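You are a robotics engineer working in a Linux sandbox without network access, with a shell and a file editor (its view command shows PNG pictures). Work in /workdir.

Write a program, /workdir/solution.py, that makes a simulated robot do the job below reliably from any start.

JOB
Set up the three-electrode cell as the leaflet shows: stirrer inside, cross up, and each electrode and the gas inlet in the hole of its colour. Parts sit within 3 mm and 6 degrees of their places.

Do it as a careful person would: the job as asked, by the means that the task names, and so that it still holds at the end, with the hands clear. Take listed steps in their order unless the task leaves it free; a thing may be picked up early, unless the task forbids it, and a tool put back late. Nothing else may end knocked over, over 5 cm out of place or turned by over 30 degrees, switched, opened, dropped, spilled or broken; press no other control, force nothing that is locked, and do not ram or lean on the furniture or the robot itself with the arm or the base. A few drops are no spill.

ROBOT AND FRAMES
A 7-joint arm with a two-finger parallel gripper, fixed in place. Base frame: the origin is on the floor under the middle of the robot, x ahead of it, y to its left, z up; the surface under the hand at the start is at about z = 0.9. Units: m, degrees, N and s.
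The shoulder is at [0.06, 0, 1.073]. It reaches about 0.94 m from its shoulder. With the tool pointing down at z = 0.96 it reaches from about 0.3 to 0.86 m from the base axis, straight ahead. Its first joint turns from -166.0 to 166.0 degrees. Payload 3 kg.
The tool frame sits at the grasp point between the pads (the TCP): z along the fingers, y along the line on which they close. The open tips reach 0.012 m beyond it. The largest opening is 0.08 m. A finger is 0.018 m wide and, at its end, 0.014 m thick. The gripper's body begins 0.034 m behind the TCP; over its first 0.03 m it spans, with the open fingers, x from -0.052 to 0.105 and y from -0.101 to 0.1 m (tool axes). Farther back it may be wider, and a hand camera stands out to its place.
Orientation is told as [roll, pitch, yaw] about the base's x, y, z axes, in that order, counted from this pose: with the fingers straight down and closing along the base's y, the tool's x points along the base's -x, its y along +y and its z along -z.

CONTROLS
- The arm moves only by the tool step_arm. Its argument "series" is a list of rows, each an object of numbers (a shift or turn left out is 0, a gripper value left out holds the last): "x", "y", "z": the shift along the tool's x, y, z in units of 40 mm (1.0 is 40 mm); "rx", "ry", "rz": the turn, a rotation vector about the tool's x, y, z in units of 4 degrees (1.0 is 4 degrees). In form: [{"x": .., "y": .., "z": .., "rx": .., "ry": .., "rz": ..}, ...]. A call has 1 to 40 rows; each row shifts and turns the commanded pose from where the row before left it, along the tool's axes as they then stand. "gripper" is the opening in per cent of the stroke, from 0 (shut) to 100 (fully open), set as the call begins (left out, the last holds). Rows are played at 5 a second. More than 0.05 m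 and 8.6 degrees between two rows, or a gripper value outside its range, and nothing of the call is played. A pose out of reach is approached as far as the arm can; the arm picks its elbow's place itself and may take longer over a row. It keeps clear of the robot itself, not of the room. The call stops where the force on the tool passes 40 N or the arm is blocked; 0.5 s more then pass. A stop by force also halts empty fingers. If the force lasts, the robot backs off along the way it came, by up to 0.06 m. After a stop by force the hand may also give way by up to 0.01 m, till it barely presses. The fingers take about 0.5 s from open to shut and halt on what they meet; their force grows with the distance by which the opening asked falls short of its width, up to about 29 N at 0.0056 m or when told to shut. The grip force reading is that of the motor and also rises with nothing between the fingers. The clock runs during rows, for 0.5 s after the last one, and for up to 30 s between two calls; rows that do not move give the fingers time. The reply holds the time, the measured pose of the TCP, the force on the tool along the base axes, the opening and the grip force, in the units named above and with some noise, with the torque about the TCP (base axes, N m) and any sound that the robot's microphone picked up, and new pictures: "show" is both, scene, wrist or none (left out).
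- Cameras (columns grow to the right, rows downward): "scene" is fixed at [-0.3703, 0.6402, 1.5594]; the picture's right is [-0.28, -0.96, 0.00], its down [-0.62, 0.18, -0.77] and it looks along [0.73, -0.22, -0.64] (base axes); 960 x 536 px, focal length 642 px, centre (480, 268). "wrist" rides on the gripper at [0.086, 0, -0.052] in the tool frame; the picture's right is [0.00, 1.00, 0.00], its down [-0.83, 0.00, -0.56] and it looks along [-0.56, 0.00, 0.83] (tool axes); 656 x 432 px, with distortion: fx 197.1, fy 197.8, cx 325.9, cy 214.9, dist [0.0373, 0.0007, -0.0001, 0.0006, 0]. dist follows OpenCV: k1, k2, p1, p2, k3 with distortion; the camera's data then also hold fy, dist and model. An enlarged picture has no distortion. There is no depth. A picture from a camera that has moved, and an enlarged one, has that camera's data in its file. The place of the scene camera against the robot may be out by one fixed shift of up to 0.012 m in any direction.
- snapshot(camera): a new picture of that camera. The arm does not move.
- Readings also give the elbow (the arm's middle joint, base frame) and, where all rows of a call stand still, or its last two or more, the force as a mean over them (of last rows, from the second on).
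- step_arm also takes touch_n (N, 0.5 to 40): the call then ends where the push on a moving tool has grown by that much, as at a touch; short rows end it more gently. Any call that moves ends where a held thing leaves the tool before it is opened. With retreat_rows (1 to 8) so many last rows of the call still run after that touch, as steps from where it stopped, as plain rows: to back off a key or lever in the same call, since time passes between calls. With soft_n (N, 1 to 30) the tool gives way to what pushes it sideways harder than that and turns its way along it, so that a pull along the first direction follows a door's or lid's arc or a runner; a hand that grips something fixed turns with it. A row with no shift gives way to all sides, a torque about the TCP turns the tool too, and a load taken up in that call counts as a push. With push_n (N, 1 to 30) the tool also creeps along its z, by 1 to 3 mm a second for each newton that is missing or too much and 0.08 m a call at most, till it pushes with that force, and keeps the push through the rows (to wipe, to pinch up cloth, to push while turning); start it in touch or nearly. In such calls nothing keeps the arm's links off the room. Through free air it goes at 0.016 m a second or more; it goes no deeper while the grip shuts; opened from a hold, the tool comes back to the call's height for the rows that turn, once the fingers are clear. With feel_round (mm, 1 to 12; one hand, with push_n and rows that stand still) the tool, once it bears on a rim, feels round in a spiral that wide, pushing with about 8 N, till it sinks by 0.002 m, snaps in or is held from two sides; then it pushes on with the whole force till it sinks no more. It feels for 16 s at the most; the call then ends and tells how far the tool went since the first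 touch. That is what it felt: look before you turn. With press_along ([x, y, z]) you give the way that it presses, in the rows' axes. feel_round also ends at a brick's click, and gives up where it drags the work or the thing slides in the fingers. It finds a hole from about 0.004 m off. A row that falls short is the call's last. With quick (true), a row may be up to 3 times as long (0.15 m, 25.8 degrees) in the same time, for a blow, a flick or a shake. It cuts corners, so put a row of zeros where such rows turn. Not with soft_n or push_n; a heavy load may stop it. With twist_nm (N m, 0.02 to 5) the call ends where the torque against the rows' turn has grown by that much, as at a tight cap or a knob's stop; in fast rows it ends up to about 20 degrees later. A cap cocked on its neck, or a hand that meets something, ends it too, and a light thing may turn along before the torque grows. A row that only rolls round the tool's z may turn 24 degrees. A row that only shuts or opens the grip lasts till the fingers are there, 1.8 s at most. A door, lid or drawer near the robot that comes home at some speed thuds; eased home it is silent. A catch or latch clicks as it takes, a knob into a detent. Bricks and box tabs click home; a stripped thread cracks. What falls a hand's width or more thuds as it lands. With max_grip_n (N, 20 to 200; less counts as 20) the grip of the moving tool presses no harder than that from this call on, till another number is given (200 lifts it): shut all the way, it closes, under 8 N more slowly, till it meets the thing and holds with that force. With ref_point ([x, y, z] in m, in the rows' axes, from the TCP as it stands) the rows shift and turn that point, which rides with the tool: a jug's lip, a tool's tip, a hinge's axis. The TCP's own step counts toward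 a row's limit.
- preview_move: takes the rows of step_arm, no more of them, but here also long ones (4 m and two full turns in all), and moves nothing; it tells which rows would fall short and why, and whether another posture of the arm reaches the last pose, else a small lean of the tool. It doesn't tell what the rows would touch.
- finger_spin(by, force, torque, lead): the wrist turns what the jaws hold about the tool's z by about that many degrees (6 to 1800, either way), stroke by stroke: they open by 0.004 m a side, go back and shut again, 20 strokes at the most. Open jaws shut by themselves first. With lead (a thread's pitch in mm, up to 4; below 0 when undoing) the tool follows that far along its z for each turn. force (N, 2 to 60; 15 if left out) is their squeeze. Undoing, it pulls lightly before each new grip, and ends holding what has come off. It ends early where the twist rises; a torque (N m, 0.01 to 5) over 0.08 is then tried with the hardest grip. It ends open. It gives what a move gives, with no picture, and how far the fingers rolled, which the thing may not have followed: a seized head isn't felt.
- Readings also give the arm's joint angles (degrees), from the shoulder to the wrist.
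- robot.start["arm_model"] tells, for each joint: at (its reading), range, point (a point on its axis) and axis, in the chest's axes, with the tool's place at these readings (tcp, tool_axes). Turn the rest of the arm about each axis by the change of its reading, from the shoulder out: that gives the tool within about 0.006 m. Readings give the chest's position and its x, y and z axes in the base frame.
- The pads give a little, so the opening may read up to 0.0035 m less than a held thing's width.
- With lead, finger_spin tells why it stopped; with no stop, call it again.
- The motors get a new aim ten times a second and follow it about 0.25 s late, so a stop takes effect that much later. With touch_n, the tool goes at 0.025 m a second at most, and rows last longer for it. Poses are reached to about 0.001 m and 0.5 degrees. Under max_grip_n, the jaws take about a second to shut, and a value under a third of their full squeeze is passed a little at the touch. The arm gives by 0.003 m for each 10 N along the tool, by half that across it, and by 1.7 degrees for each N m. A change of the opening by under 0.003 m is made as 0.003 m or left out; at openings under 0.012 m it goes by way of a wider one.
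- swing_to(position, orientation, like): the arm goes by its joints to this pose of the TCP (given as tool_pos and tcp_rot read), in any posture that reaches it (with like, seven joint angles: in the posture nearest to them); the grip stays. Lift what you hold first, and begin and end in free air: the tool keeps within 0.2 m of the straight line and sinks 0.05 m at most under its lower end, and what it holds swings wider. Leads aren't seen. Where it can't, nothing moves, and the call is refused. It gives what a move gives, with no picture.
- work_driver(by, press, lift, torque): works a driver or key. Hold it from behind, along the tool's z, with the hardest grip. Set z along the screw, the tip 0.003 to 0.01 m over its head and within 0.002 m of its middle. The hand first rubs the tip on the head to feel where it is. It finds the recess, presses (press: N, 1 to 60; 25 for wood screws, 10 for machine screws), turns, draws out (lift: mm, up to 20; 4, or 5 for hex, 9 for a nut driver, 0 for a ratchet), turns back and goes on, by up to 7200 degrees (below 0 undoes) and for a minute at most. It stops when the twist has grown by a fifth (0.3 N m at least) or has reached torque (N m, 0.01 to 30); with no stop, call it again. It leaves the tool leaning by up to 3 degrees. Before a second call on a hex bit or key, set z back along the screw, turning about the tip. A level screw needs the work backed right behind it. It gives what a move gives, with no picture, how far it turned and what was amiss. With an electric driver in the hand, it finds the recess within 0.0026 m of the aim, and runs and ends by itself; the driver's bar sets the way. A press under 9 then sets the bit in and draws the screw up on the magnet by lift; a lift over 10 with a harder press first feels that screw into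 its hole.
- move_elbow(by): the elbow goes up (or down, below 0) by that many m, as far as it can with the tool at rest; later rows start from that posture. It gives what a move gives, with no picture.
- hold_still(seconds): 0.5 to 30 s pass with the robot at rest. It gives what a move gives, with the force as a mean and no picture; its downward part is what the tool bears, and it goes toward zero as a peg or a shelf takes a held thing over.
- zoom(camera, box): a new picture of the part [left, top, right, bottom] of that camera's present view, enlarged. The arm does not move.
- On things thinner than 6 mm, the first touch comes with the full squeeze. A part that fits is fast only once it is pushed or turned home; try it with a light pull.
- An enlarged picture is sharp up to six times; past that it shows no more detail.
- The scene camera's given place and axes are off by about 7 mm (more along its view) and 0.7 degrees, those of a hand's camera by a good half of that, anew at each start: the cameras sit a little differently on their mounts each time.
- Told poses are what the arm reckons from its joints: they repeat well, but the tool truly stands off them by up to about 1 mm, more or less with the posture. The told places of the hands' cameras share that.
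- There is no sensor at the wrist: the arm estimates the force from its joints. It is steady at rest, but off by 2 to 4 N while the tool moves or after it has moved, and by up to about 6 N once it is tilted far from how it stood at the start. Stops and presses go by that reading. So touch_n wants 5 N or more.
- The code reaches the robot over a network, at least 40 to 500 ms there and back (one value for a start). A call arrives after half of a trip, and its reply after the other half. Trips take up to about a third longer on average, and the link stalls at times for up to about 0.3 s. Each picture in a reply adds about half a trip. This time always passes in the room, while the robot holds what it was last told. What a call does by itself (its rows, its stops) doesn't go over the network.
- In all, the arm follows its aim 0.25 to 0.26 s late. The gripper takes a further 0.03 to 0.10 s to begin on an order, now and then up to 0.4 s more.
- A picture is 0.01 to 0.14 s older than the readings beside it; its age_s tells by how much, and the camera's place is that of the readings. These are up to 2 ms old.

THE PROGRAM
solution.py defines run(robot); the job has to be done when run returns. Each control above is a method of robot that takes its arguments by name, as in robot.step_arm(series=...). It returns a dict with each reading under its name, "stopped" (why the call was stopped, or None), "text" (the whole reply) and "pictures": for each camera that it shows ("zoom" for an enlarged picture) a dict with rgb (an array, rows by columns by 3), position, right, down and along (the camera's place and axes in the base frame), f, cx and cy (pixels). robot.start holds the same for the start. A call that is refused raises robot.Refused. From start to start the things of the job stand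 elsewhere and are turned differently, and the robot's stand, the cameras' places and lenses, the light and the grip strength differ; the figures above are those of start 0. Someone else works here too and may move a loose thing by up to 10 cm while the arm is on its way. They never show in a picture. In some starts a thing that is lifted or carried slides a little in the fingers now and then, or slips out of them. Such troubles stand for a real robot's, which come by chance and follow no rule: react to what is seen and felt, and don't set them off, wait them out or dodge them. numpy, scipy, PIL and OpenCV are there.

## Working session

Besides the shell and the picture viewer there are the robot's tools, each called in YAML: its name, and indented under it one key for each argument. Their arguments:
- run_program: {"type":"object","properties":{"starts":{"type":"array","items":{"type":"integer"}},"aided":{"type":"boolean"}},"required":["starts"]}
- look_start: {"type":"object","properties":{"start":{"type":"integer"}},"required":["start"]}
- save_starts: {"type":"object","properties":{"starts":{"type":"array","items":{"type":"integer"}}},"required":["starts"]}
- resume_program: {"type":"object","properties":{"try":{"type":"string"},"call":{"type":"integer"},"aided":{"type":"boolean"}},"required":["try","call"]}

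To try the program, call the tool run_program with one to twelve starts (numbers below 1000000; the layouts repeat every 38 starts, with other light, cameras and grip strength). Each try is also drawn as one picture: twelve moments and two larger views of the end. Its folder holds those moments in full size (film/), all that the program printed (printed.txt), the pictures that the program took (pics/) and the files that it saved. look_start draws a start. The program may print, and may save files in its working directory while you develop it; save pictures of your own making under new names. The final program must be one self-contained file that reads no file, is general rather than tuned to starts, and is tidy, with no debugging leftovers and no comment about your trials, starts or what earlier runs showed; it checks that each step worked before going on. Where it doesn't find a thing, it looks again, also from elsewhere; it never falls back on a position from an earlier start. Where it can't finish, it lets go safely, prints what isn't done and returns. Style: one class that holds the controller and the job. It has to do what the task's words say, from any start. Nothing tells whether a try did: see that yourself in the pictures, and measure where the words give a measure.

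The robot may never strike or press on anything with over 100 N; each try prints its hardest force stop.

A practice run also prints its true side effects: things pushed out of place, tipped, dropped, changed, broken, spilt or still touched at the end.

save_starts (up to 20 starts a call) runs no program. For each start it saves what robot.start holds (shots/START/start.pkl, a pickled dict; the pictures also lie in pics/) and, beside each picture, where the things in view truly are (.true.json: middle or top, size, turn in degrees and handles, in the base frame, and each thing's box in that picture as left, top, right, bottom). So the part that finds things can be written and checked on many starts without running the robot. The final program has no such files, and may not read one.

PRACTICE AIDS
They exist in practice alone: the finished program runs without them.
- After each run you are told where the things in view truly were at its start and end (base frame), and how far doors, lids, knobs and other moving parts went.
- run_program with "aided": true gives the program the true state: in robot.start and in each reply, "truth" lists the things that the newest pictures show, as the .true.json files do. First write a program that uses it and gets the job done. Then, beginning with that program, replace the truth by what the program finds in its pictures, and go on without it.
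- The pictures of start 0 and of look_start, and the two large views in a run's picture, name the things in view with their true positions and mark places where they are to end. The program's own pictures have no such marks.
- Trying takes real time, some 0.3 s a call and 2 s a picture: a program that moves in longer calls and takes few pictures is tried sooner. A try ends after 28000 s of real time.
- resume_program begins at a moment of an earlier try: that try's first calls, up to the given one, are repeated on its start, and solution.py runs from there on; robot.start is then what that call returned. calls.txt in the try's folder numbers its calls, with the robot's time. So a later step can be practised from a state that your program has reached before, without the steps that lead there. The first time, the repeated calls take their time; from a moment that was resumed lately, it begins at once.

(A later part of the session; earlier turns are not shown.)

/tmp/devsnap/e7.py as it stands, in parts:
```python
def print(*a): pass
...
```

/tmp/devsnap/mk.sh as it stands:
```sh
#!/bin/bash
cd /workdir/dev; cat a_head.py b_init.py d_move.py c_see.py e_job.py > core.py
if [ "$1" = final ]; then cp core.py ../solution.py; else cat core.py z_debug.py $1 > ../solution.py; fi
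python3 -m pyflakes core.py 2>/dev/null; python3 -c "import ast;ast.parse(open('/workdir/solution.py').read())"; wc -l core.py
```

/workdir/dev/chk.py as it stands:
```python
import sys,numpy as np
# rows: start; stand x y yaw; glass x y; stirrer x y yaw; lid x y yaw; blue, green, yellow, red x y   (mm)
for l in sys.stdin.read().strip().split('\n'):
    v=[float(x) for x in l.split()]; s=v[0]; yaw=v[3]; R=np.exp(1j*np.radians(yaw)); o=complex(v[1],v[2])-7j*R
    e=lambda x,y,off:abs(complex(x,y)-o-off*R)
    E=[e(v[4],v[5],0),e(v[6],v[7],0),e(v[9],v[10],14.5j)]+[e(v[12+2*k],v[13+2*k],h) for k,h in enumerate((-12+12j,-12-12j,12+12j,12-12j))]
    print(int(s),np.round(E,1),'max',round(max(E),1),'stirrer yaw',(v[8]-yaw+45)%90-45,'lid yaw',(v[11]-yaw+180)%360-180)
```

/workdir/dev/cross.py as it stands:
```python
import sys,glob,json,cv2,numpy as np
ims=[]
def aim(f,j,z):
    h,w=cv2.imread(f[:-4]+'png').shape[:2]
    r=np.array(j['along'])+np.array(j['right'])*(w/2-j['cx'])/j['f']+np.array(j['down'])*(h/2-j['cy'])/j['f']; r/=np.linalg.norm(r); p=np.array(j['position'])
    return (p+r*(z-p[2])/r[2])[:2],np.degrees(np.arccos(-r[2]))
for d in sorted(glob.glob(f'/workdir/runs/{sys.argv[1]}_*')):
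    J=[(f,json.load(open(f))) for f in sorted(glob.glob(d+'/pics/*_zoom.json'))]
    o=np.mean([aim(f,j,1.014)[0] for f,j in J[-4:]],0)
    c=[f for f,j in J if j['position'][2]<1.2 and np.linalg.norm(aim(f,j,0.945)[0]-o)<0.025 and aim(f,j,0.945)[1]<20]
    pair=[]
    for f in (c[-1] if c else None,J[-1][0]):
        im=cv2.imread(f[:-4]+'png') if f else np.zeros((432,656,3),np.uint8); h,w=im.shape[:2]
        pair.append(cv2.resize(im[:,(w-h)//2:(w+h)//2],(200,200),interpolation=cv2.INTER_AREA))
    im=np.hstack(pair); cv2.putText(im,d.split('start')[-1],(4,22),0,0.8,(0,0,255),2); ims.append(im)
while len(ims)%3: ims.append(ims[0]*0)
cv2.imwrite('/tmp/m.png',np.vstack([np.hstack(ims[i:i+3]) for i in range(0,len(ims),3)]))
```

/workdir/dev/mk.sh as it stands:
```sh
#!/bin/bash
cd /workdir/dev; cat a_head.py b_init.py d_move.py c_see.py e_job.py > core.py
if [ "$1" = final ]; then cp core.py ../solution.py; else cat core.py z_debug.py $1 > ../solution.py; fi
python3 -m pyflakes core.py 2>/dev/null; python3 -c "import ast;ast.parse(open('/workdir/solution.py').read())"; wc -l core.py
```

run_program:
  starts: [229,210,216,220,222,200,203,205,213,218,225,233]
  aided: false

```text
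start 229: the program ran to its end; ended at 563 s after 311 calls; force stops 0; side effects: none; picture: runs/043_start229/film.png
truly, at the start (base frame, m): cell stand middle [0.423, 0.515, 0.957], turned -38.0 degrees; glass cell middle [0.357, 0.637, 0.93], turned -57.0 degrees; stirrer disc middle [0.45, 0.825, 0.907], turned 22.0 degrees; cell lid middle [0.27, 0.582, 0.909], turned -116.0 degrees; reference electrode middle [0.497, 0.421, 0.953], turned -33.0 degrees; working electrode middle [0.531, 0.399, 0.953], turned -33.0 degrees; gas inlet middle [0.564, 0.377, 0.954], turned -33.0 degrees; counter electrode middle [0.598, 0.356, 0.953], turned -33.0 degrees; electrode holder middle [0.547, 0.388, 0.93], turned -33.0 degrees
truly, at the end (base frame, m): cell stand middle [0.423, 0.515, 0.957], turned -38.0 degrees; glass cell middle [0.418, 0.51, 0.96], turned 55.0 degrees; stirrer disc middle [0.418, 0.51, 0.94], turned 52.0 degrees; cell lid middle [0.427, 0.521, 0.992], turned -38.0 degrees; reference electrode middle [0.416, 0.527, 0.995], turned 8.0 degrees; working electrode middle [0.401, 0.508, 0.995], turned -75.0 degrees; gas inlet middle [0.435, 0.512, 0.996], turned 39.0 degrees; counter electrode middle [0.42, 0.493, 0.995], turned -25.0 degrees; electrode holder middle [0.547, 0.388, 0.93], turned -33.0 degrees; electrode cell leaflet middle [0.645, 0.632, 1.033], turned -36.0 degrees
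The cell is set up.

start 210: the program ran to its end; ended at 400 s after 282 calls; force stops 0; side effects: none; picture: runs/043_start210/film.png
truly, at the start (base frame, m): cell stand middle [0.25, 0.402, 0.957], turned 175.0 degrees; glass cell middle [0.183, 0.616, 0.93], turned 58.0 degrees; stirrer disc middle [0.003, 0.594, 0.907], turned 109.0 degrees; cell lid middle [0.129, 0.509, 0.909], turned 97.0 degrees; reference electrode middle [0.35, 0.509, 0.953], turned -45.0 degrees; working electrode middle [0.378, 0.481, 0.953], turned -45.0 degrees; gas inlet middle [0.406, 0.453, 0.954], turned -45.0 degrees; counter electrode middle [0.434, 0.425, 0.953], turned -45.0 degrees; electrode holder middle [0.392, 0.467, 0.93], turned -45.0 degrees; electrode cell leaflet middle [0.471, 0.665, 1.033], turned -59.0 degrees
truly, at the end (base frame, m): cell stand middle [0.25, 0.401, 0.957], turned 175.0 degrees; glass cell middle [0.25, 0.408, 0.96], turned 53.0 degrees; stirrer disc middle [0.25, 0.408, 0.94], turned 85.0 degrees; cell lid middle [0.248, 0.393, 0.992], turned 176.0 degrees; reference electrode middle [0.261, 0.395, 0.995], turned -139.0 degrees; working electrode middle [0.262, 0.419, 0.995], turned -74.0 degrees; gas inlet middle [0.237, 0.396, 0.996], turned 50.0 degrees; counter electrode middle [0.238, 0.42, 0.995], turned -14.0 degrees; electrode cell leaflet middle [0.471, 0.665, 1.033], turned -59.0 degrees; electrode holder middle [0.393, 0.467, 0.93], turned -45.0 degrees
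Trouble: the fingers did not close on the stirrer as they should.
The cell is set up.

start 216: the program ran to its end; ended at 435 s after 260 calls; force stops 0; side effects: none; picture: runs/043_start216/film.png
truly, at the start (base frame, m): cell stand middle [0.251, 0.563, 0.957], turned 3.0 degrees; glass cell middle [0.028, 0.412, 0.93], turned 43.0 degrees; stirrer disc middle [0.011, 0.665, 0.913], turned 124.0 degrees; cell lid middle [0.301, 0.43, 0.909], turned -94.0 degrees; reference electrode middle [0.444, 0.527, 0.953], turned 27.0 degrees; working electrode middle [0.479, 0.545, 0.953], turned 27.0 degrees; gas inlet middle [0.515, 0.563, 0.954], turned 27.0 degrees; counter electrode middle [0.55, 0.581, 0.953], turned 27.0 degrees
truly, at the end (base frame, m): cell stand middle [0.251, 0.563, 0.957], turned 3.0 degrees; glass cell middle [0.251, 0.556, 0.96], turned 177.0 degrees; stirrer disc middle [0.249, 0.556, 0.94], turned 1.0 degrees; cell lid middle [0.25, 0.57, 0.992], turned 2.0 degrees; reference electrode middle [0.238, 0.567, 0.995], turned -21.0 degrees; working electrode middle [0.239, 0.543, 0.995], turned 14.0 degrees; gas inlet middle [0.262, 0.568, 0.996], turned 54.0 degrees; counter electrode middle [0.263, 0.544, 0.995], turned 69.0 degrees; electrode cell leaflet middle [0.325, 0.779, 1.033], turned 8.0 degrees; electrode holder middle [0.498, 0.554, 0.93], turned 27.0 degrees; lid rest middle [0.022, 0.602, 0.903], turned 9.0 degrees
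Trouble: the glass slipped out of the fingers.
The cell is set up.

start 220: the program ran to its end; ended at 392 s after 267 calls; force stops 0; side effects: none; picture: runs/043_start220/film.png
truly, at the start (base frame, m): cell stand middle [0.561, 0.515, 0.957], turned -59.0 degrees; glass cell middle [0.405, 0.644, 0.93], turned 44.0 degrees; stirrer disc middle [0.409, 0.745, 0.91], turned -45.0 degrees; cell lid middle [0.317, 0.583, 0.909], turned 44.0 degrees; reference electrode middle [0.664, 0.428, 0.953], turned -37.0 degrees; working electrode middle [0.696, 0.404, 0.953], turned -37.0 degrees; gas inlet middle [0.728, 0.38, 0.954], turned -37.0 degrees; counter electrode middle [0.76, 0.356, 0.953], turned -37.0 degrees
truly, at the end (base frame, m): cell stand middle [0.561, 0.515, 0.957], turned -59.0 degrees; glass cell middle [0.555, 0.512, 0.96], turned 151.0 degrees; stirrer disc middle [0.555, 0.512, 0.94], turned -149.0 degrees; cell lid middle [0.568, 0.519, 0.992], turned -59.0 degrees; reference electrode middle [0.559, 0.528, 0.995], turned -11.0 degrees; working electrode middle [0.539, 0.515, 0.995], turned -91.0 degrees; gas inlet middle [0.571, 0.507, 0.996], turned 39.0 degrees; counter electrode middle [0.551, 0.495, 0.995], turned -62.0 degrees; electrode holder middle [0.712, 0.392, 0.93], turned -37.0 degrees
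The cell is set up.

start 222: the program ran to its end; ended at 436 s after 277 calls; force stops 0; side effects: none; picture: runs/043_start222/film.png
truly, at the start (base frame, m): cell stand middle [0.427, 0.391, 0.957], turned -51.0 degrees; glass cell middle [0.281, 0.314, 0.93], turned -88.0 degrees; stirrer disc middle [0.256, 0.759, 0.907], turned 93.0 degrees; cell lid middle [0.169, 0.491, 0.909], turned -159.0 degrees; reference electrode middle [0.439, 0.207, 0.953], turned -36.0 degrees; working electrode middle [0.472, 0.184, 0.953], turned -36.0 degrees; gas inlet middle [0.504, 0.16, 0.954], turned -36.0 degrees; counter electrode middle [0.536, 0.136, 0.953], turned -36.0 degrees; lid rest middle [0.243, 0.624, 0.903], turned -45.0 degrees; electrode cell leaflet middle [0.617, 0.5, 1.033], turned -44.0 degrees
truly, at the end (base frame, m): cell stand middle [0.427, 0.39, 0.957], turned -51.0 degrees; glass cell middle [0.422, 0.386, 0.96], turned 39.0 degrees; stirrer disc middle [0.421, 0.386, 0.94], turned -139.0 degrees; cell lid middle [0.433, 0.395, 0.992], turned -50.0 degrees; reference electrode middle [0.424, 0.402, 0.995], turned 113.0 degrees; working electrode middle [0.405, 0.387, 0.995], turned -71.0 degrees; gas inlet middle [0.439, 0.384, 0.996], turned 39.0 degrees; counter electrode middle [0.421, 0.368, 0.995], turned -22.0 degrees; electrode cell leaflet middle [0.617, 0.5, 1.033], turned -44.0 degrees; electrode holder middle [0.488, 0.172, 0.93], turned -36.0 degrees
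Trouble: the glass is not where it was.
The cell is set up.

start 200: the program ran to its end; ended at 380 s after 257 calls; force stops 0; side effects: none; picture: runs/043_start200/film.png
truly, at the start (base frame, m): cell stand middle [0.322, 0.565, 0.957], turned 138.0 degrees; glass cell middle [0.127, 0.571, 0.93], turned -46.0 degrees; stirrer disc middle [0.253, 0.692, 0.907], turned -154.0 degrees; cell lid middle [-0.02, 0.835, 0.909], turned -25.0 degrees; reference electrode middle [0.424, 0.419, 0.953], turned -8.0 degrees; working electrode middle [0.463, 0.413, 0.953], turned -8.0 degrees; gas inlet middle [0.503, 0.408, 0.954], turned -8.0 degrees; counter electrode middle [0.543, 0.402, 0.953], turned -8.0 degrees; electrode holder middle [0.483, 0.411, 0.93], turned -8.0 degrees
truly, at the end (base frame, m): cell stand middle [0.243, 0.515, 0.957], turned 137.0 degrees; glass cell middle [0.247, 0.521, 0.96], turned -64.0 degrees; stirrer disc middle [0.247, 0.52, 0.94], turned -41.0 degrees; cell lid middle [0.238, 0.509, 0.992], turned 137.0 degrees; reference electrode middle [0.248, 0.503, 0.995], turned 109.0 degrees; working electrode middle [0.265, 0.521, 0.995], turned -66.0 degrees; gas inlet middle [0.231, 0.52, 0.996], turned 64.0 degrees; counter electrode middle [0.247, 0.537, 0.995], turned -5.0 degrees; electrode holder middle [0.483, 0.411, 0.93], turned -8.0 degrees; electrode cell leaflet middle [0.552, 0.697, 1.033], turned -41.0 degrees
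Trouble: the views of the stand do not agree.
The cell is set up.

start 203: the program ran to its end; ended at 542 s after 336 calls; force stops 0; side effects: none; picture: runs/043_start203/film.png
truly, at the start (base frame, m): cell stand middle [0.397, 0.509, 0.957], turned 74.0 degrees; glass cell middle [0.445, 0.663, 0.93], turned 171.0 degrees; stirrer disc middle [0.338, 0.641, 0.907], turned 28.0 degrees; cell lid middle [0.194, 0.749, 0.913], turned 52.0 degrees; reference electrode middle [0.554, 0.439, 0.953], turned -18.0 degrees; working electrode middle [0.592, 0.426, 0.953], turned -18.0 degrees; gas inlet middle [0.63, 0.414, 0.954], turned -18.0 degrees; counter electrode middle [0.668, 0.401, 0.953], turned -18.0 degrees; electrode holder middle [0.611, 0.42, 0.93], turned -18.0 degrees
truly, at the end (base frame, m): cell stand middle [0.391, 0.51, 0.957], turned 77.0 degrees; glass cell middle [0.398, 0.508, 0.96], turned 120.0 degrees; cell lid middle [0.384, 0.511, 0.992], turned 76.0 degrees; reference electrode middle [0.384, 0.498, 0.995], turned 49.0 degrees; working electrode middle [0.407, 0.493, 0.995], turned 44.0 degrees; gas inlet middle [0.389, 0.521, 0.996], turned 17.0 degrees; counter electrode middle [0.413, 0.516, 0.995], turned -66.0 degrees; electrode holder middle [0.611, 0.42, 0.93], turned -18.0 degrees
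Trouble: the lid slipped out of the fingers.
Trouble: the fingers met something before they were round the lid.
The cell is set up.

start 205: the program ran to its end; ended at 434 s after 271 calls; force stops 0; side effects: none; picture: runs/043_start205/film.png
truly, at the start (base frame, m): cell stand middle [0.368, 0.429, 0.957], turned -141.0 degrees; glass cell middle [0.247, 0.502, 0.93], turned -36.0 degrees; stirrer disc middle [0.177, 0.419, 0.907], turned -102.0 degrees; cell lid middle [0.161, 0.622, 0.915], turned -65.0 degrees; reference electrode middle [0.433, 0.311, 0.953], turned -56.0 degrees; working electrode middle [0.455, 0.278, 0.953], turned -56.0 degrees; gas inlet middle [0.478, 0.245, 0.954], turned -56.0 degrees; counter electrode middle [0.5, 0.212, 0.953], turned -56.0 degrees; electrode holder middle [0.466, 0.262, 0.93], turned -56.0 degrees
truly, at the end (base frame, m): cell stand middle [0.301, 0.369, 0.957], turned -145.0 degrees; glass cell middle [0.297, 0.374, 0.96], turned -31.0 degrees; stirrer disc middle [0.3, 0.376, 0.94], turned -62.0 degrees; cell lid middle [0.306, 0.362, 0.992], turned -147.0 degrees; reference electrode middle [0.314, 0.371, 0.995], turned -117.0 degrees; working electrode middle [0.301, 0.391, 0.995], turned -27.0 degrees; gas inlet middle [0.294, 0.358, 0.996], turned -48.0 degrees; counter electrode middle [0.281, 0.378, 0.995], turned 43.0 degrees; electrode cell leaflet middle [0.536, 0.607, 1.033], turned -45.0 degrees; electrode holder middle [0.466, 0.262, 0.93], turned -56.0 degrees
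Trouble: the views of the stand do not agree.
The cell is set up.

start 213: the program ran to its end; ended at 414 s after 256 calls; force stops 0; side effects: none; picture: runs/043_start213/film.png
truly, at the start (base frame, m): cell stand middle [0.423, 0.46, 0.957], turned 100.0 degrees; glass cell middle [0.366, 0.603, 0.93], turned -48.0 degrees; stirrer disc middle [0.157, 0.625, 0.907], turned -144.0 degrees; cell lid middle [0.24, 0.531, 0.909], turned -83.0 degrees; reference electrode middle [0.558, 0.381, 0.953], turned -80.0 degrees; working electrode middle [0.565, 0.341, 0.953], turned -80.0 degrees; gas inlet middle [0.572, 0.302, 0.954], turned -80.0 degrees; counter electrode middle [0.579, 0.263, 0.953], turned -80.0 degrees; lid rest middle [0.243, 0.695, 0.903], turned -45.0 degrees
truly, at the end (base frame, m): cell stand middle [0.423, 0.46, 0.957], turned 100.0 degrees; glass cell middle [0.43, 0.462, 0.96], turned -66.0 degrees; stirrer disc middle [0.429, 0.462, 0.94], turned -80.0 degrees; cell lid middle [0.415, 0.459, 0.992], turned 100.0 degrees; reference electrode middle [0.42, 0.448, 0.995], turned -49.0 degrees; working electrode middle [0.444, 0.452, 0.995], turned 25.0 degrees; gas inlet middle [0.416, 0.471, 0.996], turned -80.0 degrees; counter electrode middle [0.439, 0.475, 0.995], turned -105.0 degrees; electrode cell leaflet middle [0.637, 0.605, 1.033], turned -44.0 degrees; electrode holder middle [0.569, 0.322, 0.93], turned -80.0 degrees
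Trouble: the fingers did not close on the glass as they should.
The cell is set up.

start 218: the program ran to its end; ended at 434 s after 258 calls; force stops 0; side effects: none; picture: runs/043_start218/film.png
truly, at the start (base frame, m): cell stand middle [0.406, 0.444, 0.957], turned -115.0 degrees; glass cell middle [0.134, 0.544, 0.93], turned 96.0 degrees; stirrer disc middle [0.269, 0.53, 0.907], turned -155.0 degrees; cell lid middle [0.315, 0.604, 0.909], turned -117.0 degrees; reference electrode middle [0.539, 0.378, 0.953], turned -41.0 degrees; working electrode middle [0.569, 0.351, 0.953], turned -41.0 degrees; gas inlet middle [0.599, 0.325, 0.954], turned -41.0 degrees; counter electrode middle [0.63, 0.299, 0.953], turned -41.0 degrees; lid rest middle [0.243, 0.695, 0.903], turned -45.0 degrees
truly, at the end (base frame, m): cell stand middle [0.406, 0.444, 0.957], turned -115.0 degrees; glass cell middle [0.4, 0.447, 0.96], turned 126.0 degrees; stirrer disc middle [0.4, 0.447, 0.94], turned -115.0 degrees; cell lid middle [0.413, 0.44, 0.992], turned -114.0 degrees; reference electrode middle [0.415, 0.453, 0.995], turned -66.0 degrees; working electrode middle [0.394, 0.462, 0.995], turned 31.0 degrees; gas inlet middle [0.405, 0.43, 0.996], turned 4.0 degrees; counter electrode middle [0.384, 0.441, 0.995], turned -95.0 degrees; electrode cell leaflet middle [0.561, 0.615, 1.033], turned -40.0 degrees; electrode holder middle [0.585, 0.338, 0.93], turned -41.0 degrees
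Trouble: the lid slipped out of the fingers.
The cell is set up.

start 225: the program ran to its end; ended at 431 s after 291 calls; force stops 0; side effects: none; picture: runs/043_start225/film.png
truly, at the start (base frame, m): cell stand middle [0.211, 0.509, 0.957], turned -55.0 degrees; glass cell middle [0.257, 0.681, 0.93], turned 116.0 degrees; stirrer disc middle [0.097, 0.858, 0.907], turned 88.0 degrees; cell lid middle [0.05, 0.56, 0.909], turned 1.0 degrees; reference electrode middle [0.391, 0.361, 0.953], turned -7.0 degrees; working electrode middle [0.431, 0.356, 0.953], turned -7.0 degrees; gas inlet middle [0.47, 0.351, 0.954], turned -7.0 degrees; counter electrode middle [0.51, 0.346, 0.953], turned -7.0 degrees
truly, at the end (base frame, m): cell stand middle [0.211, 0.509, 0.957], turned -55.0 degrees; glass cell middle [0.205, 0.506, 0.96], turned -148.0 degrees; stirrer disc middle [0.206, 0.505, 0.94], turned 35.0 degrees; cell lid middle [0.218, 0.514, 0.992], turned -54.0 degrees; reference electrode middle [0.209, 0.522, 0.995], turned 108.0 degrees; working electrode middle [0.189, 0.508, 0.995], turned 114.0 degrees; gas inlet middle [0.223, 0.502, 0.996], turned 63.0 degrees; counter electrode middle [0.203, 0.488, 0.995], turned -16.0 degrees; lid rest middle [0.136, 0.73, 0.903], turned -45.0 degrees; electrode cell leaflet middle [0.529, 0.647, 1.033], turned -40.0 degrees
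Trouble: the glass is not where it was.
The cell is set up.

start 233: the program ran to its end; ended at 398 s after 256 calls; force stops 0; side effects: none; picture: runs/043_start233/film.png
truly, at the start (base frame, m): cell stand middle [0.434, 0.49, 0.957], turned -74.0 degrees; glass cell middle [0.33, 0.586, 0.93], turned -145.0 degrees; stirrer disc middle [0.399, 0.646, 0.907], turned 121.0 degrees; cell lid middle [0.466, 0.697, 0.909], turned -116.0 degrees; reference electrode middle [0.625, 0.523, 0.953], turned -46.0 degrees; working electrode middle [0.652, 0.495, 0.953], turned -46.0 degrees; gas inlet middle [0.68, 0.466, 0.954], turned -46.0 degrees; counter electrode middle [0.708, 0.437, 0.953], turned -46.0 degrees
truly, at the end (base frame, m): cell stand middle [0.434, 0.49, 0.957], turned -74.0 degrees; glass cell middle [0.427, 0.488, 0.96], turned -59.0 degrees; stirrer disc middle [0.428, 0.487, 0.94], turned 106.0 degrees; cell lid middle [0.441, 0.492, 0.992], turned -74.0 degrees; reference electrode middle [0.435, 0.503, 0.995], turned -41.0 degrees; working electrode middle [0.412, 0.497, 0.995], turned 54.0 degrees; gas inlet middle [0.441, 0.48, 0.996], turned -75.0 degrees; counter electrode middle [0.418, 0.474, 0.995], turned -76.0 degrees; electrode holder middle [0.666, 0.48, 0.93], turned -46.0 degrees
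The cell is set up.
```

```bash
cd /workdir && python3 dev/chk.py <<'E'
229 423 515 -38 418 510 418 510 52 427 521 -38 416 527 401 508 435 512 420 493
210 250 401 175 250 408 250 408 85 248 393 176 261 395 262 419 237 396 238 420
216 251 563 3 251 556 249 556 1 250 570 2 238 567 239 543 262 568 263 544
220 561 515 -59 555 512 555 512 -149 568 519 -59 559 528 539 515 571 507 551 495
222 427 390 -51 422 386 421 386 -139 433 395 -50 424 402 405 387 439 384 421 368
200 243 515 137 247 521 247 520 -41 238 509 137 248 503 265 521 231 520 247 537
203 391 510 77 398 508 398 508 77 384 511 76 384 498 407 493 389 521 413 516
205 301 369 -145 297 374 300 376 -62 306 362 -147 314 371 301 391 294 358 281 378
213 423 460 100 430 462 429 462 -80 415 459 100 420 448 444 452 416 471 439 475
218 406 444 -115 400 447 400 447 -115 413 440 -114 415 453 394 462 405 430 384 441
225 211 509 -55 205 506 206 505 35 218 514 -54 209 522 189 508 223 502 203 488
233 434 490 -74 427 488 428 487 106 441 492 -74 435 503 412 497 441 480 418 474
E
python3 dev/cross.py 043; ls runs/043_start203 runs/043_start205; cat runs/043_start203/printed.txt
```

```text
229 [0.9 0.9 0.6 0.9 1.  0.7 0.8] max 1.0 stirrer yaw 0.0 lid yaw 0.0
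210 [0.6 0.6 1.4 0.5 1.6 1.2 2. ] max 2.0 stirrer yaw 0.0 lid yaw 1.0
216 [0.4 2.4 0.8 0.8 1.1 1.  1.2] max 2.4 stirrer yaw -2.0 lid yaw -1.0
220 [0.6 0.6 0.6 0.2 0.7 0.5 0.1] max 0.7 stirrer yaw 0.0 lid yaw 0.0
222 [0.6 0.7 0.3 0.8 0.5 0.6 1.4] max 1.4 stirrer yaw 2.0 lid yaw 1.0
200 [1.2 0.8 0.5 0.4 0.4 0.5 0.2] max 1.2 stirrer yaw 2.0 lid yaw 0.0
203 [0.5 0.5 0.8 1.5 1.1 1.8 1.6] max 1.8 stirrer yaw 0.0 lid yaw -1.0
205 [0.7 3.3 1.1 0.8 1.2 0.  0.8] max 3.3 stirrer yaw -7.0 lid yaw -2.0
213 [0.8 1.2 0.7 0.7 0.6 0.1 0.6] max 1.2 stirrer yaw 0.0 lid yaw 0.0
218 [0.3 0.3 0.9 0.6 0.9 1.1 0.3] max 1.1 stirrer yaw 0.0 lid yaw 1.0
225 [1.  0.7 1.1 0.8 0.5 1.  0.7] max 1.1 stirrer yaw 0.0 lid yaw 1.0
233 [0.3 1.3 0.2 0.5 0.8 1.1 1.3] max 1.3 stirrer yaw 0.0 lid yaw 0.0
runs/043_start203:
calls.txt
film
film.png
pics
printed.txt
solution.py

runs/043_start205:
calls.txt
film
film.png
pics
printed.txt
solution.py
Trouble: the lid slipped out of the fingers.
Trouble: the fingers met something before they were round the lid.
The cell is set up.
```

View /tmp/m.png

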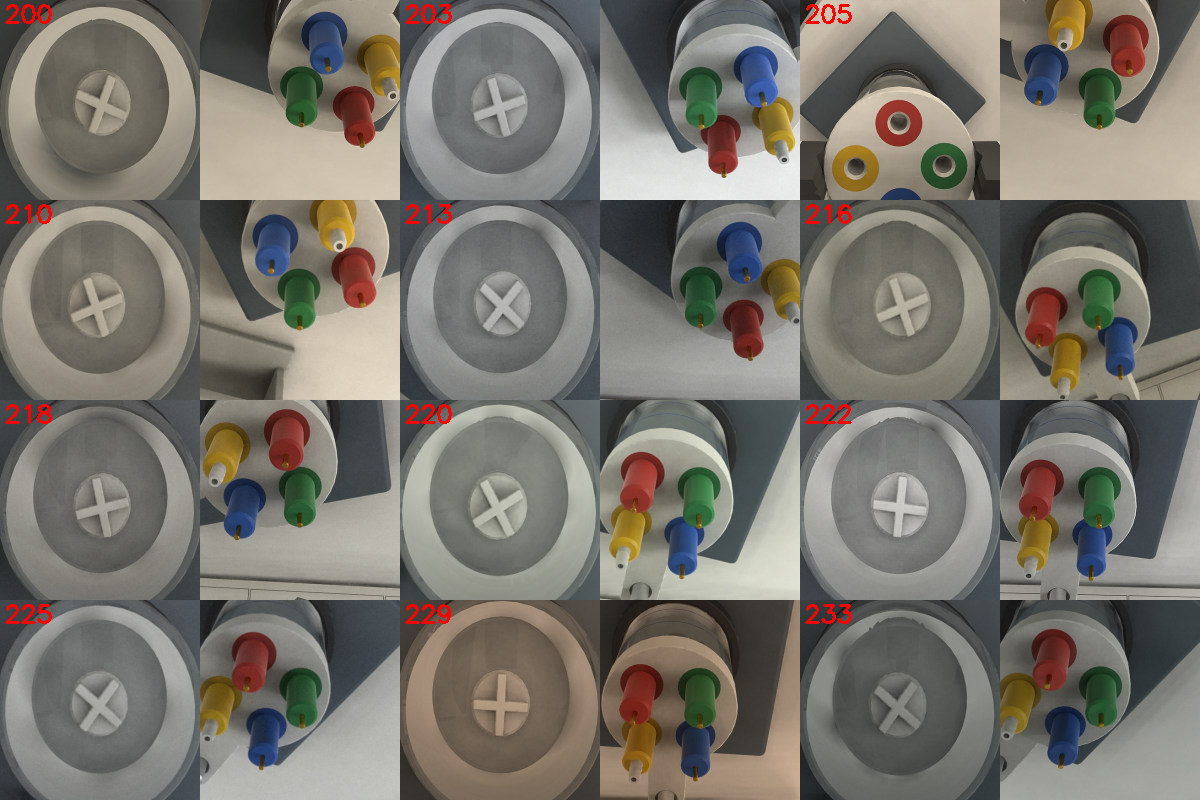

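```bash
cd /workdir && cut -c1-170 runs/043_start205/calls.txt | sed -n 1,150p
```

```text
1 1.4 s step_arm
2 3.6 s step_arm
3 3.8 s zoom
4 8.2 s step_arm
5 8.3 s zoom
6 11.4 s step_arm
7 11.6 s zoom
8 13.5 s step_arm
9 13.6 s zoom
10 15.2 s step_arm
11 15.3 s zoom
12 19.4 s step_arm
13 19.6 s zoom
14 23.5 s step_arm
15 23.6 s zoom
16 26.1 s step_arm
17 28.2 s step_arm
18 29.6 s step_arm
19 36.9 s step_arm
20 37.0 s zoom
21 41.3 s step_arm
22 41.5 s zoom
23 44.6 s step_arm
24 44.7 s zoom
25 46.7 s step_arm
26 46.8 s zoom
27 48.3 s step_arm
28 48.5 s zoom
29 52.6 s step_arm
30 52.8 s zoom
31 56.7 s step_arm
32 56.8 s zoom
33 60.9 s step_arm
34 63.0 s step_arm
35 69.4 s step_arm
36 69.5 s zoom
37 69.8 s zoom
38 70.0 s zoom
39 70.2 s zoom
40 80.0 s step_arm
41 81.7 s step_arm
42 81.8 s zoom
43 83.4 s step_arm
44 83.6 s zoom
45 85.2 s step_arm
46 86.4 s step_arm
47 88.2 s step_arm
48 89.9 s step_arm
49 91.3 s step_arm
50 93.0 s step_arm
51 93.1 s zoom
52 94.8 s step_arm
53 97.6 s step_arm
54 97.9 s zoom
55 98.1 s zoom
56 100.6 s step_arm
57 101.8 s step_arm
58 103.1 s step_arm
59 105.1 s step_arm
60 106.7 s step_arm
61 108.4 s step_arm
62 110.4 s step_arm
63 112.3 s step_arm
64 112.4 s zoom
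65 114.3 s step_arm
66 114.5 s zoom
67 114.7 s zoom
68 114.9 s zoom
69 115.1 s zoom
70 118.5 s step_arm
71 120.1 s step_arm
72 120.2 s zoom
73 121.6 s step_arm
74 121.8 s zoom
75 123.8 s step_arm
76 125.0 s step_arm
77 127.0 s step_arm
78 128.7 s step_arm
79 130.1 s step_arm
80 131.9 s step_arm
81 133.5 s step_arm
82 135.1 s step_arm
83 136.6 s step_arm
84 140.7 s step_arm
85 140.8 s zoom
86 142.2 s step_arm
87 143.6 s step_arm
88 144.8 s step_arm
89 146.9 s step_arm
90 149.5 s step_arm
91 150.9 s step_arm
92 152.9 s step_arm
93 157.2 s step_arm
94 157.4 s zoom
95 159.1 s step_arm
96 161.2 s step_arm
97 162.8 s step_arm
98 163.0 s zoom
99 163.2 s zoom
100 163.4 s zoom
101 163.6 s zoom
102 167.6 s step_arm
103 169.4 s step_arm
104 169.6 s zoom
105 171.1 s step_arm
106 171.2 s zoom
107 172.8 s step_arm
108 174.1 s step_arm
109 175.9 s step_arm
110 177.7 s step_arm
111 179.2 s step_arm
112 180.8 s step_arm
113 180.9 s zoom
114 182.5 s step_arm
115 188.1 s step_arm
116 188.2 s zoom
117 188.5 s zoom
118 189.6 s step_arm
119 191.0 s step_arm
120 192.2 s step_arm
121 194.3 s step_arm
122 196.3 s step_arm
123 213.5 s step_arm
124 214.7 s step_arm
125 231.8 s step_arm
126 233.0 s step_arm
127 235.0 s step_arm
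128 236.2 s step_arm
129 236.3 s zoom
130 236.5 s zoom
131 238.5 s step_arm
132 238.6 s zoom
133 238.8 s zoom
134 240.0 s step_arm
135 241.3 s step_arm
136 242.5 s step_arm
137 244.5 s step_arm
138 247.1 s step_arm
139 248.7 s step_arm
140 250.7 s step_arm
141 254.6 s step_arm
142 254.7 s zoom
143 256.9 s step_arm
144 257.0 s zoom
145 257.3 s zoom
146 257.5 s zoom
147 257.8 s zoom
148 261.0 s step_arm
149 262.6 s step_arm
150 262.8 s zoom
```

```bash
cd /workdir && ls runs/043_start205/pics | head -80 | tr '\n' ' '; cat dev/off.py | head -60; cat dev/z_debug.py
```

```text
000_scene.json 000_scene.png 000_wrist.json 000_wrist.png 003_zoom.json 003_zoom.png 006_zoom.json 006_zoom.png 008_zoom.json 008_zoom.png 011_zoom.json 011_zoom.png 013_zoom.json 013_zoom.png 016_zoom.json 016_zoom.png 018_zoom.json 018_zoom.png 025_zoom.json 025_zoom.png 027_zoom.json 027_zoom.png 030_zoom.json 030_zoom.png 032_zoom.json 032_zoom.png 034_zoom.json 034_zoom.png 037_zoom.json 037_zoom.png 039_zoom.json 039_zoom.png 045_zoom.json 045_zoom.png 046_zoom.json 046_zoom.png 047_zoom.json 047_zoom.png 048_zoom.json 048_zoom.png 052_zoom.json 052_zoom.png 054_zoom.json 054_zoom.png 063_zoom.json 063_zoom.png 067_zoom.json 067_zoom.png 068_zoom.json 068_zoom.png 079_zoom.json 079_zoom.png 081_zoom.json 081_zoom.png 082_zoom.json 082_zoom.png 083_zoom.json 083_zoom.png 084_zoom.json 084_zoom.png 088_zoom.json 088_zoom.png 090_zoom.json 090_zoom.png 104_zoom.json 104_zoom.png 114_zoom.json 114_zoom.png 119_zoom.json 119_zoom.png 120_zoom.json 120_zoom.png 121_zoom.json 121_zoom.png 122_zoom.json 122_zoom.png 126_zoom.json 126_zoom.png 128_zoom.json 128_zoom.png import sys,types,time,os; sys.path.insert(0,'/workdir/dev')
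import numpy as np, cv2, pickle, glob, json
os.system('cd /workdir/dev; cat a_head.py b_init.py d_move.py c_see.py e_job.py > core.py')
exec(compile(open('/workdir/dev/core.py').read(),'/workdir/dev/core.py','exec'))
_d=open('/workdir/dev/z_debug.py').read(); exec(_d[:_d.index('LOG=[]')])
from mont import mont
_rb=types.SimpleNamespace(start=pickle.load(open('/workdir/shots/0/start.pkl','rb')))
class Run:
    def __init__(s,run):
        s.dir=f'/workdir/runs/{run}'; s.meta,s.fits=pickle.load(open(s.dir+'/views.pkl','rb')); s.meta={m['n']:m for m in s.meta}
        s.c=CellBuilder(_rb); last=list(s.meta.values())[-1]; s.c.mount=last['mount']; s.c.white=last['white']; s.c.bench=last['bench']; s.cache={}
        s.files=dict(zip(s.meta,sorted(glob.glob(s.dir+'/pics/*_zoom.png'),key=lambda f:int(f.split('/')[-1].split('_')[0]))[-len(s.meta):]))
        s.told=list(s.meta.values())[0]['mount']
    def view(s,n):
        m=s.meta[n]; c=s.c; c.tool=m['tool']; c.gap=m['gap']; c.poses=dict(m['poses']); c.held=m['held']; c.in_hand=m['in_hand']
        v=c.develop(dict(m['shot'],rgb=cv2.imread(s.files[n])[:,:,::-1])); v['n']=n; v['truth']=m['truth']; v['meta']=m
        return v
def overlay(c,v,name,pose,zoom=1,text=''):
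    im=np.clip(v['rgb']*190,0,255).astype(np.uint8)[:,:,::-1].copy()
    im=cv2.resize(im,None,fx=zoom,fy=zoom,interpolation=cv2.INTER_CUBIC)
    if pose is not None:
        m,w=c.edges(v,name,pose,c.mount,1.6); uv=c.project(v,apply(pose,m[:,:3]))
        for u,a in zip(uv,m):
            ok=abs(a[7])<max(0.8,w/5) and a[8]
            cv2.circle(im,tuple((((u+.5)*zoom-.5)*16).astype(int).tolist()),20,(0,255,0) if ok else (255,0,255),-1,cv2.LINE_AA,4)
    cv2.putText(im,f"{v.get('n','')} {text}",(4,20),0,0.7,(0,0,255),2)
    return im


# ---- development only
import pickle, time, traceback, builtins
NAMES={'stand':'cell stand','glass':'glass cell','stirrer':'stirrer disc','lid':'cell lid','yellow':'gas inlet','blue':'reference electrode','red':'counter electrode','green':'working electrode','leaflet':'electrode cell leaflet','holder':'electrode holder'}
def true_pose(name,truth):
    t=truth[NAMES[name]]; c=np.array(t['centre'])*1000; z=t['foot_top_z'][0]*1000
    off={'stand':-7,'lid':-14.5,'leaflet':-96.5}.get(name,0)
    return frame((c[0],c[1],z+(46 if name in HOLES else 0)),t['yaw'])@frame((0,off,0))
def err(name,P,T,digits=1):
    if P is None: return 'None'
    name=name.split()[-1]
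    if NAMES[name] not in T: return '?'
    Q=true_pose(name,T); per=90 if name=='stirrer' else 360
    e=(P[:3,3]-Q[:3,3]); a=(bearing(P[:3,0])-bearing(Q[:3,0])+per/2)%per-per/2
    return ' '.join(f'{x:.{digits}f}' for x in e)+(f' a{a:.1f}' if name in('stand','lid','stirrer','leaflet') else '')+(f' lean {lean_of(P):.1f}/{T[NAMES[name]]["tilt"]}' if name!='leaflet' else '')
LOG=[]
def log(*a):
    LOG.append(' '.join(str(x) for x in a))
_seen=[]
def print(*a):
    log('PRINT',*a); t=' '.join(map(str,a))
    if not t.startswith('in hand') and t not in _seen[-2:]: builtins.print(t)
    _seen.append(t)
class Spy:
    def __init__(s,r): s.r=r; s.start=r.start; s.Refused=r.Refused; s.n=0; s.truth={t['name']:t for t in r.start.get('truth',[])}; s.t=0; s.cur=None; s.since={}; s.seen={}; s.last=r.start
    def __getattr__(s,k):
        f=getattr(s.r,k)
        def g(**kw):
            s.n+=1; r=f(**kw); s.last=r; s.t=r.get('t',s.t)
            for t in r.get('truth',[]):
                o=s.truth.get(t['name'])
                if o and t['name']!=NAMES.get(s.cur) and norm(np.subtract(o['centre'],t['centre']))>0.004 and s.seen.get(t['name'],99)>=s.since.get(t['name'],0): print('MOVED',t['name'],f't{s.seen.get(t["name"],0):.0f}-{s.t:.0f} cur',s.cur,(1000*np.subtract(t['centre'],o['centre'])).round(),t['yaw']-o['yaw'],t['tilt'])
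                s.truth[t['name']]=t; s.seen[t['name']]=s.t
            if k=='step_arm':
                extra=[l for l in r['text'].split('\n') if l and not l.startswith(('t:','tool_pos','tcp_rot','force','ft_','grip_w','finger_f','joint','elbow','chest'))]
                log(f'  #{s.n} t{r["t"]:.0f} rows {len(kw["series"])}',{a:b for a,b in kw.items() if a!='series'} or '',np.round(np.array(r['tool_pos'])*1000,1),r['tcp_rot'],'F',r['force'],'w',r['grip_width'],r['finger_force'],' | '.join(extra)[:260])
            return r
        return g
class Debug(CellBuilder):
    views=[]; depth=0; fits=[]
    def develop(s,shot):
        v=super().develop(shot); v['n']=s.robot.n
        s.views.append(dict(n=s.robot.n,shot={k:x for k,x in shot.items() if k!='rgb'},tool=s.tool.copy(),gap=s.gap,truth=dict(s.robot.truth),mount=s.mount.copy(),held=s.held,in_hand=s.in_hand,poses=dict(s.poses),white=s.white,bench=s.bench))
        return v
    def glide(s,corners,pace,**o):
        r=super().glide(corners,pace,**o); e=inv(s.tool)@corners[-1]; LOG[-1]+=f' err {e[:3,3].round(1)} {turn_of(e).round(1)}'; return r
    def fit(s,name,pose,views,*a,**k):
        r=super().fit(name,pose,views,*a,**k)
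        if not s.depth and not (name=="stand" and len(views)>2 and r[1]<0.3):
            log('fit',name,[v['n'] for v in views],f'share {r[1]:.2f} moved',(r[0]-pose)[:3,3].round(1),'ERR',err(name,r[0],s.robot.truth))
            s.fits.append((name,[v['n'] for v in views],r[0],r[2],r[1]))
        return r
    def best_fit(s,name,cands):
        s.depth+=1; r=super().best_fit(name,cands); s.depth-=1; ns=sorted({v['n'] for v,_ in cands})
        log('spot',name,ns,len(cands),'ERR',err(name,r,s.robot.truth))
        if r is not None and len(ns)==1: s.fits.append((name,ns,r,s.mount,0))
        return r
    def see_in_hand(s):
        s.depth+=1
        try: r=super().see_in_hand()
        finally: s.depth-=1
        b=s.sight_error@s.in_hand; nm='held '+s.held if s.held in HOLES else s.held
        if s.held=='stirrer': log('stirrer prior ERR',err(s.held,s.tool@s.in_hand,s.robot.truth)); return r
        s.fits.append((nm,[s.robot.n],s.tool@r,s.mount,0))
        log('see',s.held,s.robot.n,(middle_of(s.held,r)-middle_of(s.held,b)).round(1),turn_of(r@inv(b)).round(1),'prior ERR',err(s.held,s.tool@s.in_hand,s.robot.truth)); return r
    def hover_over(s,name,aside):
        r=super().hover_over(name,aside)
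        if r is None: return r
        t=s.poses[name]@r[0]
        if not aside: log('grip',name,'r',round(norm(t[:2,3]-SHOULDER[:2])),'roll',round(s.roll(t)),'slant',round(180-lean_of(r[0])),r[1],r[2] is None,'room',round(s.room(t,r[1],(name,'holder')),1))
        return r
    def put_down(s):
        print('relay',s.held); return super().put_down()
    def insert(s,place):
        r=super().insert(place)
        if not r: print('not in',s.held)
        return r
    def play(s,rows,**o):
        if 'feel_round' in o: print('feel',s.held)
        return super().play(rows,**o)
    def find_leaflet(s,*a):
        r=super().find_leaflet(*a); log('leaflet',r,err('leaflet',s.poses.get('leaflet'),s.robot.truth)); return r
    def calibrate(s):
        m=s.mount.copy(); super().calibrate(); d=inv(m)@s.mount; log('mount',d[:3,3].round(1),turn_of(d).round(2),'bench',round(s.bench,2))
    def measure_in_hand(s,*a,**k):
        b=s.in_hand.copy(); r=super().measure_in_hand(*a,**k); (print if norm((s.in_hand-b)[:3:2,3])>0 else lambda *a:0)('in hand',s.held,s.in_hand[:3,3].round(1),'change',(s.in_hand-b)[:3,3].round(1),turn_of(s.in_hand@inv(b)).round(1)); return r
    def draw(s,pose,press,place):
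        print('draw',s.robot.cur,(place-pose)[:2,3].round(1),turn_of(inv(place)@pose)[2].round(),'slant',round(180-lean_of(pose@press))); return super().draw(pose,press,place)
    def install(s,name):
        log('=====',name); s.robot.since[NAMES.get(s.robot.cur)]=s.robot.t+.1; s.robot.cur=name; return super().install(name)
def run(robot):
    spy=Spy(robot); c=Debug(spy); t=time.process_time()
    try: c.run()
    except Exception: print(traceback.format_exc()[-700:])
    if c.calibrated: c.picture()
    print('cpu',round(time.process_time()-t),'t',round(spy.t),'calls',spy.n)
    open('log.txt','w').write('\n'.join(LOG)+'\n'); pickle.dump((c.views,c.fits),open('views.pkl','wb'))
```

```bash
cd /workdir && ls runs/043_start205/pics/*.png | xargs -n1 basename | tr '\n' ' ' | cut -c500-; python3 - <<'E'
import cv2,numpy as np,glob
fs=sorted(glob.glob('/workdir/runs/043_start205/pics/*_zoom.png'))
sel=[f for f in fs if 104<=int(f.split('/')[-1][:3])<=180][:20]
ims=[]
for f in sel:
    im=cv2.resize(cv2.imread(f),(328,216),interpolation=cv2.INTER_AREA); cv2.putText(im,f.split('/')[-1][:3],(4,20),0,.7,(0,0,255),2); ims.append(im)
while len(ims)%4: ims.append(ims[0]*0)
cv2.imwrite('/tmp/m.png',np.vstack([np.hstack(ims[i:i+4]) for i in range(0,len(ims),4)]))
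E
```

```text
_zoom.png 128_zoom.png 136_zoom.png 140_zoom.png 141_zoom.png 155_zoom.png 156_zoom.png 158_zoom.png 159_zoom.png 169_zoom.png 171_zoom.png 172_zoom.png 173_zoom.png 175_zoom.png 178_zoom.png 180_zoom.png 188_zoom.png 191_zoom.png 192_zoom.png 202_zoom.png 204_zoom.png 205_zoom.png 206_zoom.png 207_zoom.png 211_zoom.png 213_zoom.png 220_zoom.png 224_zoom.png 225_zoom.png 235_zoom.png 237_zoom.png 238_zoom.png 239_zoom.png 240_zoom.png 243_zoom.png 245_zoom.png 253_zoom.png 256_zoom.png 257_zoom.png 267_zoom.png 269_zoom.png 270_zoom.png 271_zoom.png 272_zoom.png 275_zoom.png 277_zoom.png 285_zoom.png 288_zoom.png 289_zoom.png 299_zoom.png 301_zoom.png 303_zoom.png 305_zoom.png 307_zoom.png 
```

View /tmp/m.png

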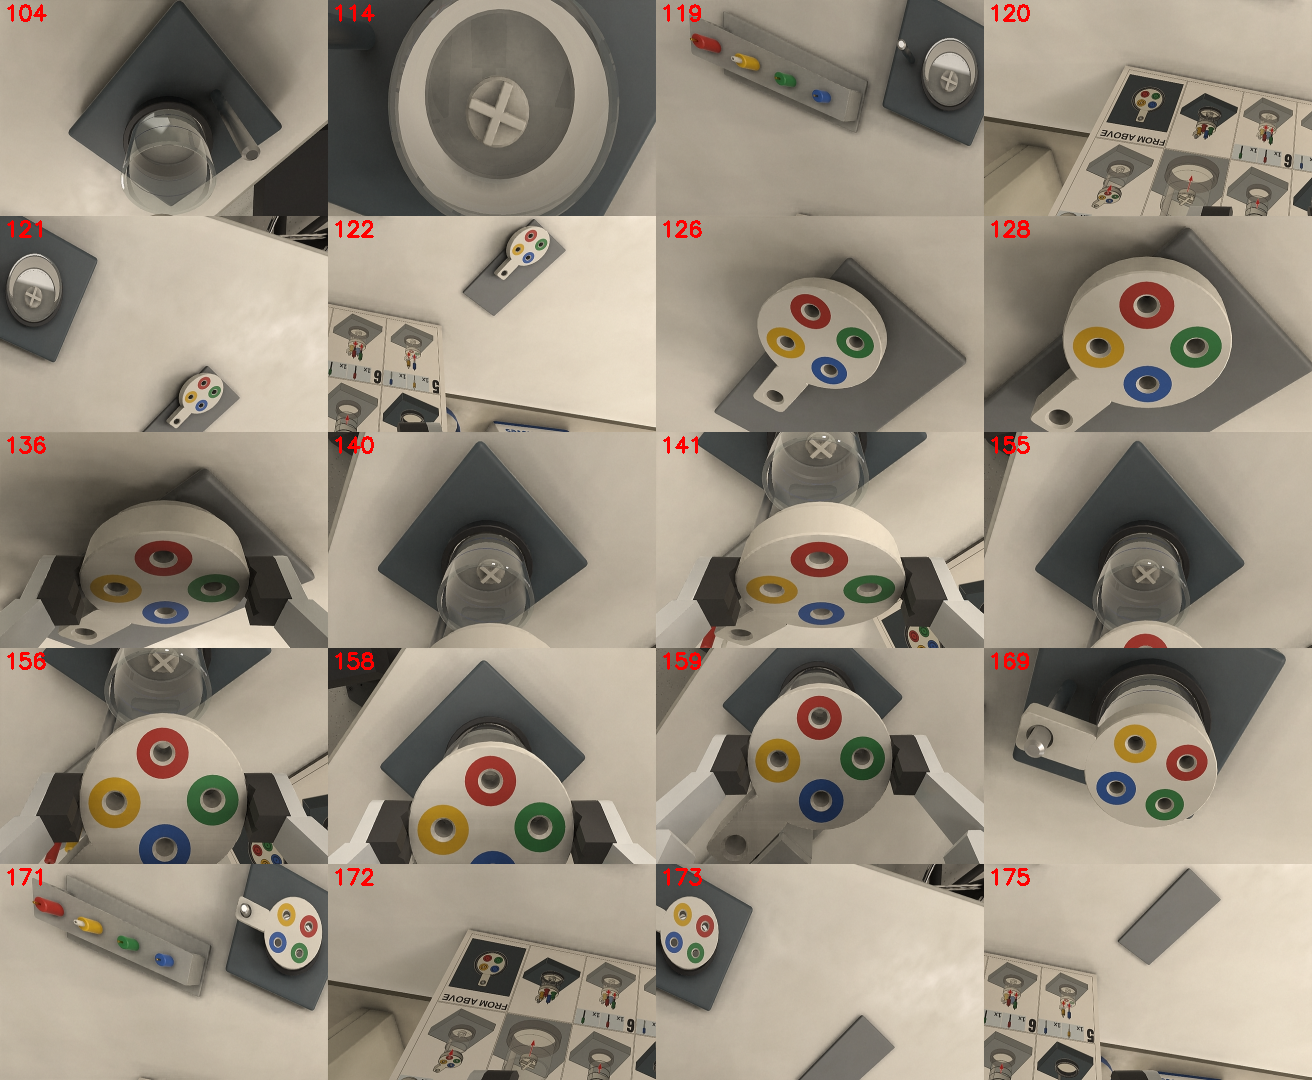

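```bash
cd /workdir && dev/mk.sh && cat dev/lg.sh dev/seg.sh
```

```text
1412 core.py
#!/bin/bash
# key lines of a run's log
grep -v '^  #' /workdir/runs/$1/log.txt | grep -E "${2:-.}" | cut -c1-${3:-150}
#!/bin/bash
# seg.sh RUN from to : log lines between two call numbers, short
awk -v a=$2 -v b=$3 '/^  #/{n=substr($1,2)+0} n>=a && n<=b' /workdir/runs/$1/log.txt | grep -v "^fit stand\|^spot \(${4:-xx}\)" | sed 's/mean force.*//; s/; the commanded.*err/ err/; s/the force on the tool changed by as much as was asked/TOUCH/; s/  */ /g; s/'"'"'//g; s/rows //; s/\] \[[^]]*\]$/]/' | cut -c1-${5:-170}
```

run_program:
  starts: [205,203]
  aided: true

```text
start 205: the program ran to its end; ended at 352 s after 239 calls; force stops 0; side effects: none; picture: runs/044_start205/film.png
truly, at the start (base frame, m): cell stand middle [0.368, 0.429, 0.957], turned -141.0 degrees; glass cell middle [0.247, 0.502, 0.93], turned -36.0 degrees; stirrer disc middle [0.177, 0.419, 0.907], turned -102.0 degrees; cell lid middle [0.161, 0.622, 0.915], turned -65.0 degrees; reference electrode middle [0.433, 0.311, 0.953], turned -56.0 degrees; working electrode middle [0.455, 0.278, 0.953], turned -56.0 degrees; gas inlet middle [0.478, 0.245, 0.954], turned -56.0 degrees; counter electrode middle [0.5, 0.212, 0.953], turned -56.0 degrees; electrode holder middle [0.466, 0.262, 0.93], turned -56.0 degrees
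truly, at the end (base frame, m): cell stand middle [0.368, 0.429, 0.957], turned -141.0 degrees; glass cell middle [0.364, 0.435, 0.96], turned -22.0 degrees; stirrer disc middle [0.364, 0.435, 0.94], turned -141.0 degrees; cell lid middle [0.373, 0.423, 0.992], turned -141.0 degrees; reference electrode middle [0.381, 0.433, 0.995], turned -97.0 degrees; working electrode middle [0.366, 0.451, 0.995], turned -22.0 degrees; gas inlet middle [0.363, 0.418, 0.996], turned -43.0 degrees; counter electrode middle [0.347, 0.436, 0.995], turned 48.0 degrees; electrode cell leaflet middle [0.536, 0.607, 1.033], turned -45.0 degrees; electrode holder middle [0.467, 0.262, 0.93], turned -56.0 degrees
The cell is set up.
cpu 31 t 352 calls 239

start 203: the program ran to its end; ended at 376 s after 244 calls; force stops 0; side effects: none; picture: runs/044_start203/film.png
truly, at the start (base frame, m): cell stand middle [0.397, 0.509, 0.957], turned 74.0 degrees; glass cell middle [0.445, 0.663, 0.93], turned 171.0 degrees; stirrer disc middle [0.338, 0.641, 0.907], turned 28.0 degrees; cell lid middle [0.194, 0.749, 0.913], turned 52.0 degrees; reference electrode middle [0.554, 0.439, 0.953], turned -18.0 degrees; working electrode middle [0.592, 0.426, 0.953], turned -18.0 degrees; gas inlet middle [0.63, 0.414, 0.954], turned -18.0 degrees; counter electrode middle [0.668, 0.401, 0.953], turned -18.0 degrees; electrode holder middle [0.611, 0.42, 0.93], turned -18.0 degrees
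truly, at the end (base frame, m): cell stand middle [0.397, 0.509, 0.957], turned 74.0 degrees; glass cell middle [0.404, 0.507, 0.96], turned 116.0 degrees; cell lid middle [0.389, 0.512, 0.992], turned 75.0 degrees; reference electrode middle [0.389, 0.499, 0.995], turned 50.0 degrees; working electrode middle [0.412, 0.493, 0.995], turned 51.0 degrees; gas inlet middle [0.395, 0.522, 0.996], turned 7.0 degrees; counter electrode middle [0.418, 0.516, 0.995], turned -69.0 degrees; electrode holder middle [0.611, 0.42, 0.93], turned -18.0 degrees
The cell is set up.
cpu 32 t 375 calls 244
```

```bash
cd /workdir && cat > solution.py <<'E'
import numpy as np
def run(robot):
    s=robot.start
    print(s['tool_pos'],s['tcp_rot'],s['force'],s['grip_width'])
    r=robot.step_arm(series=[{'z':0.0}],show='both')
    for t in r.get('truth',[]):
        if t['name'] in('cell stand','glass cell','stirrer disc','cell lid'): print(t['name'],np.round(np.array(t['centre'])*1000,1),t['yaw'],t['tilt'],t['foot_top_z'])
E
```

```text
(no output)
```

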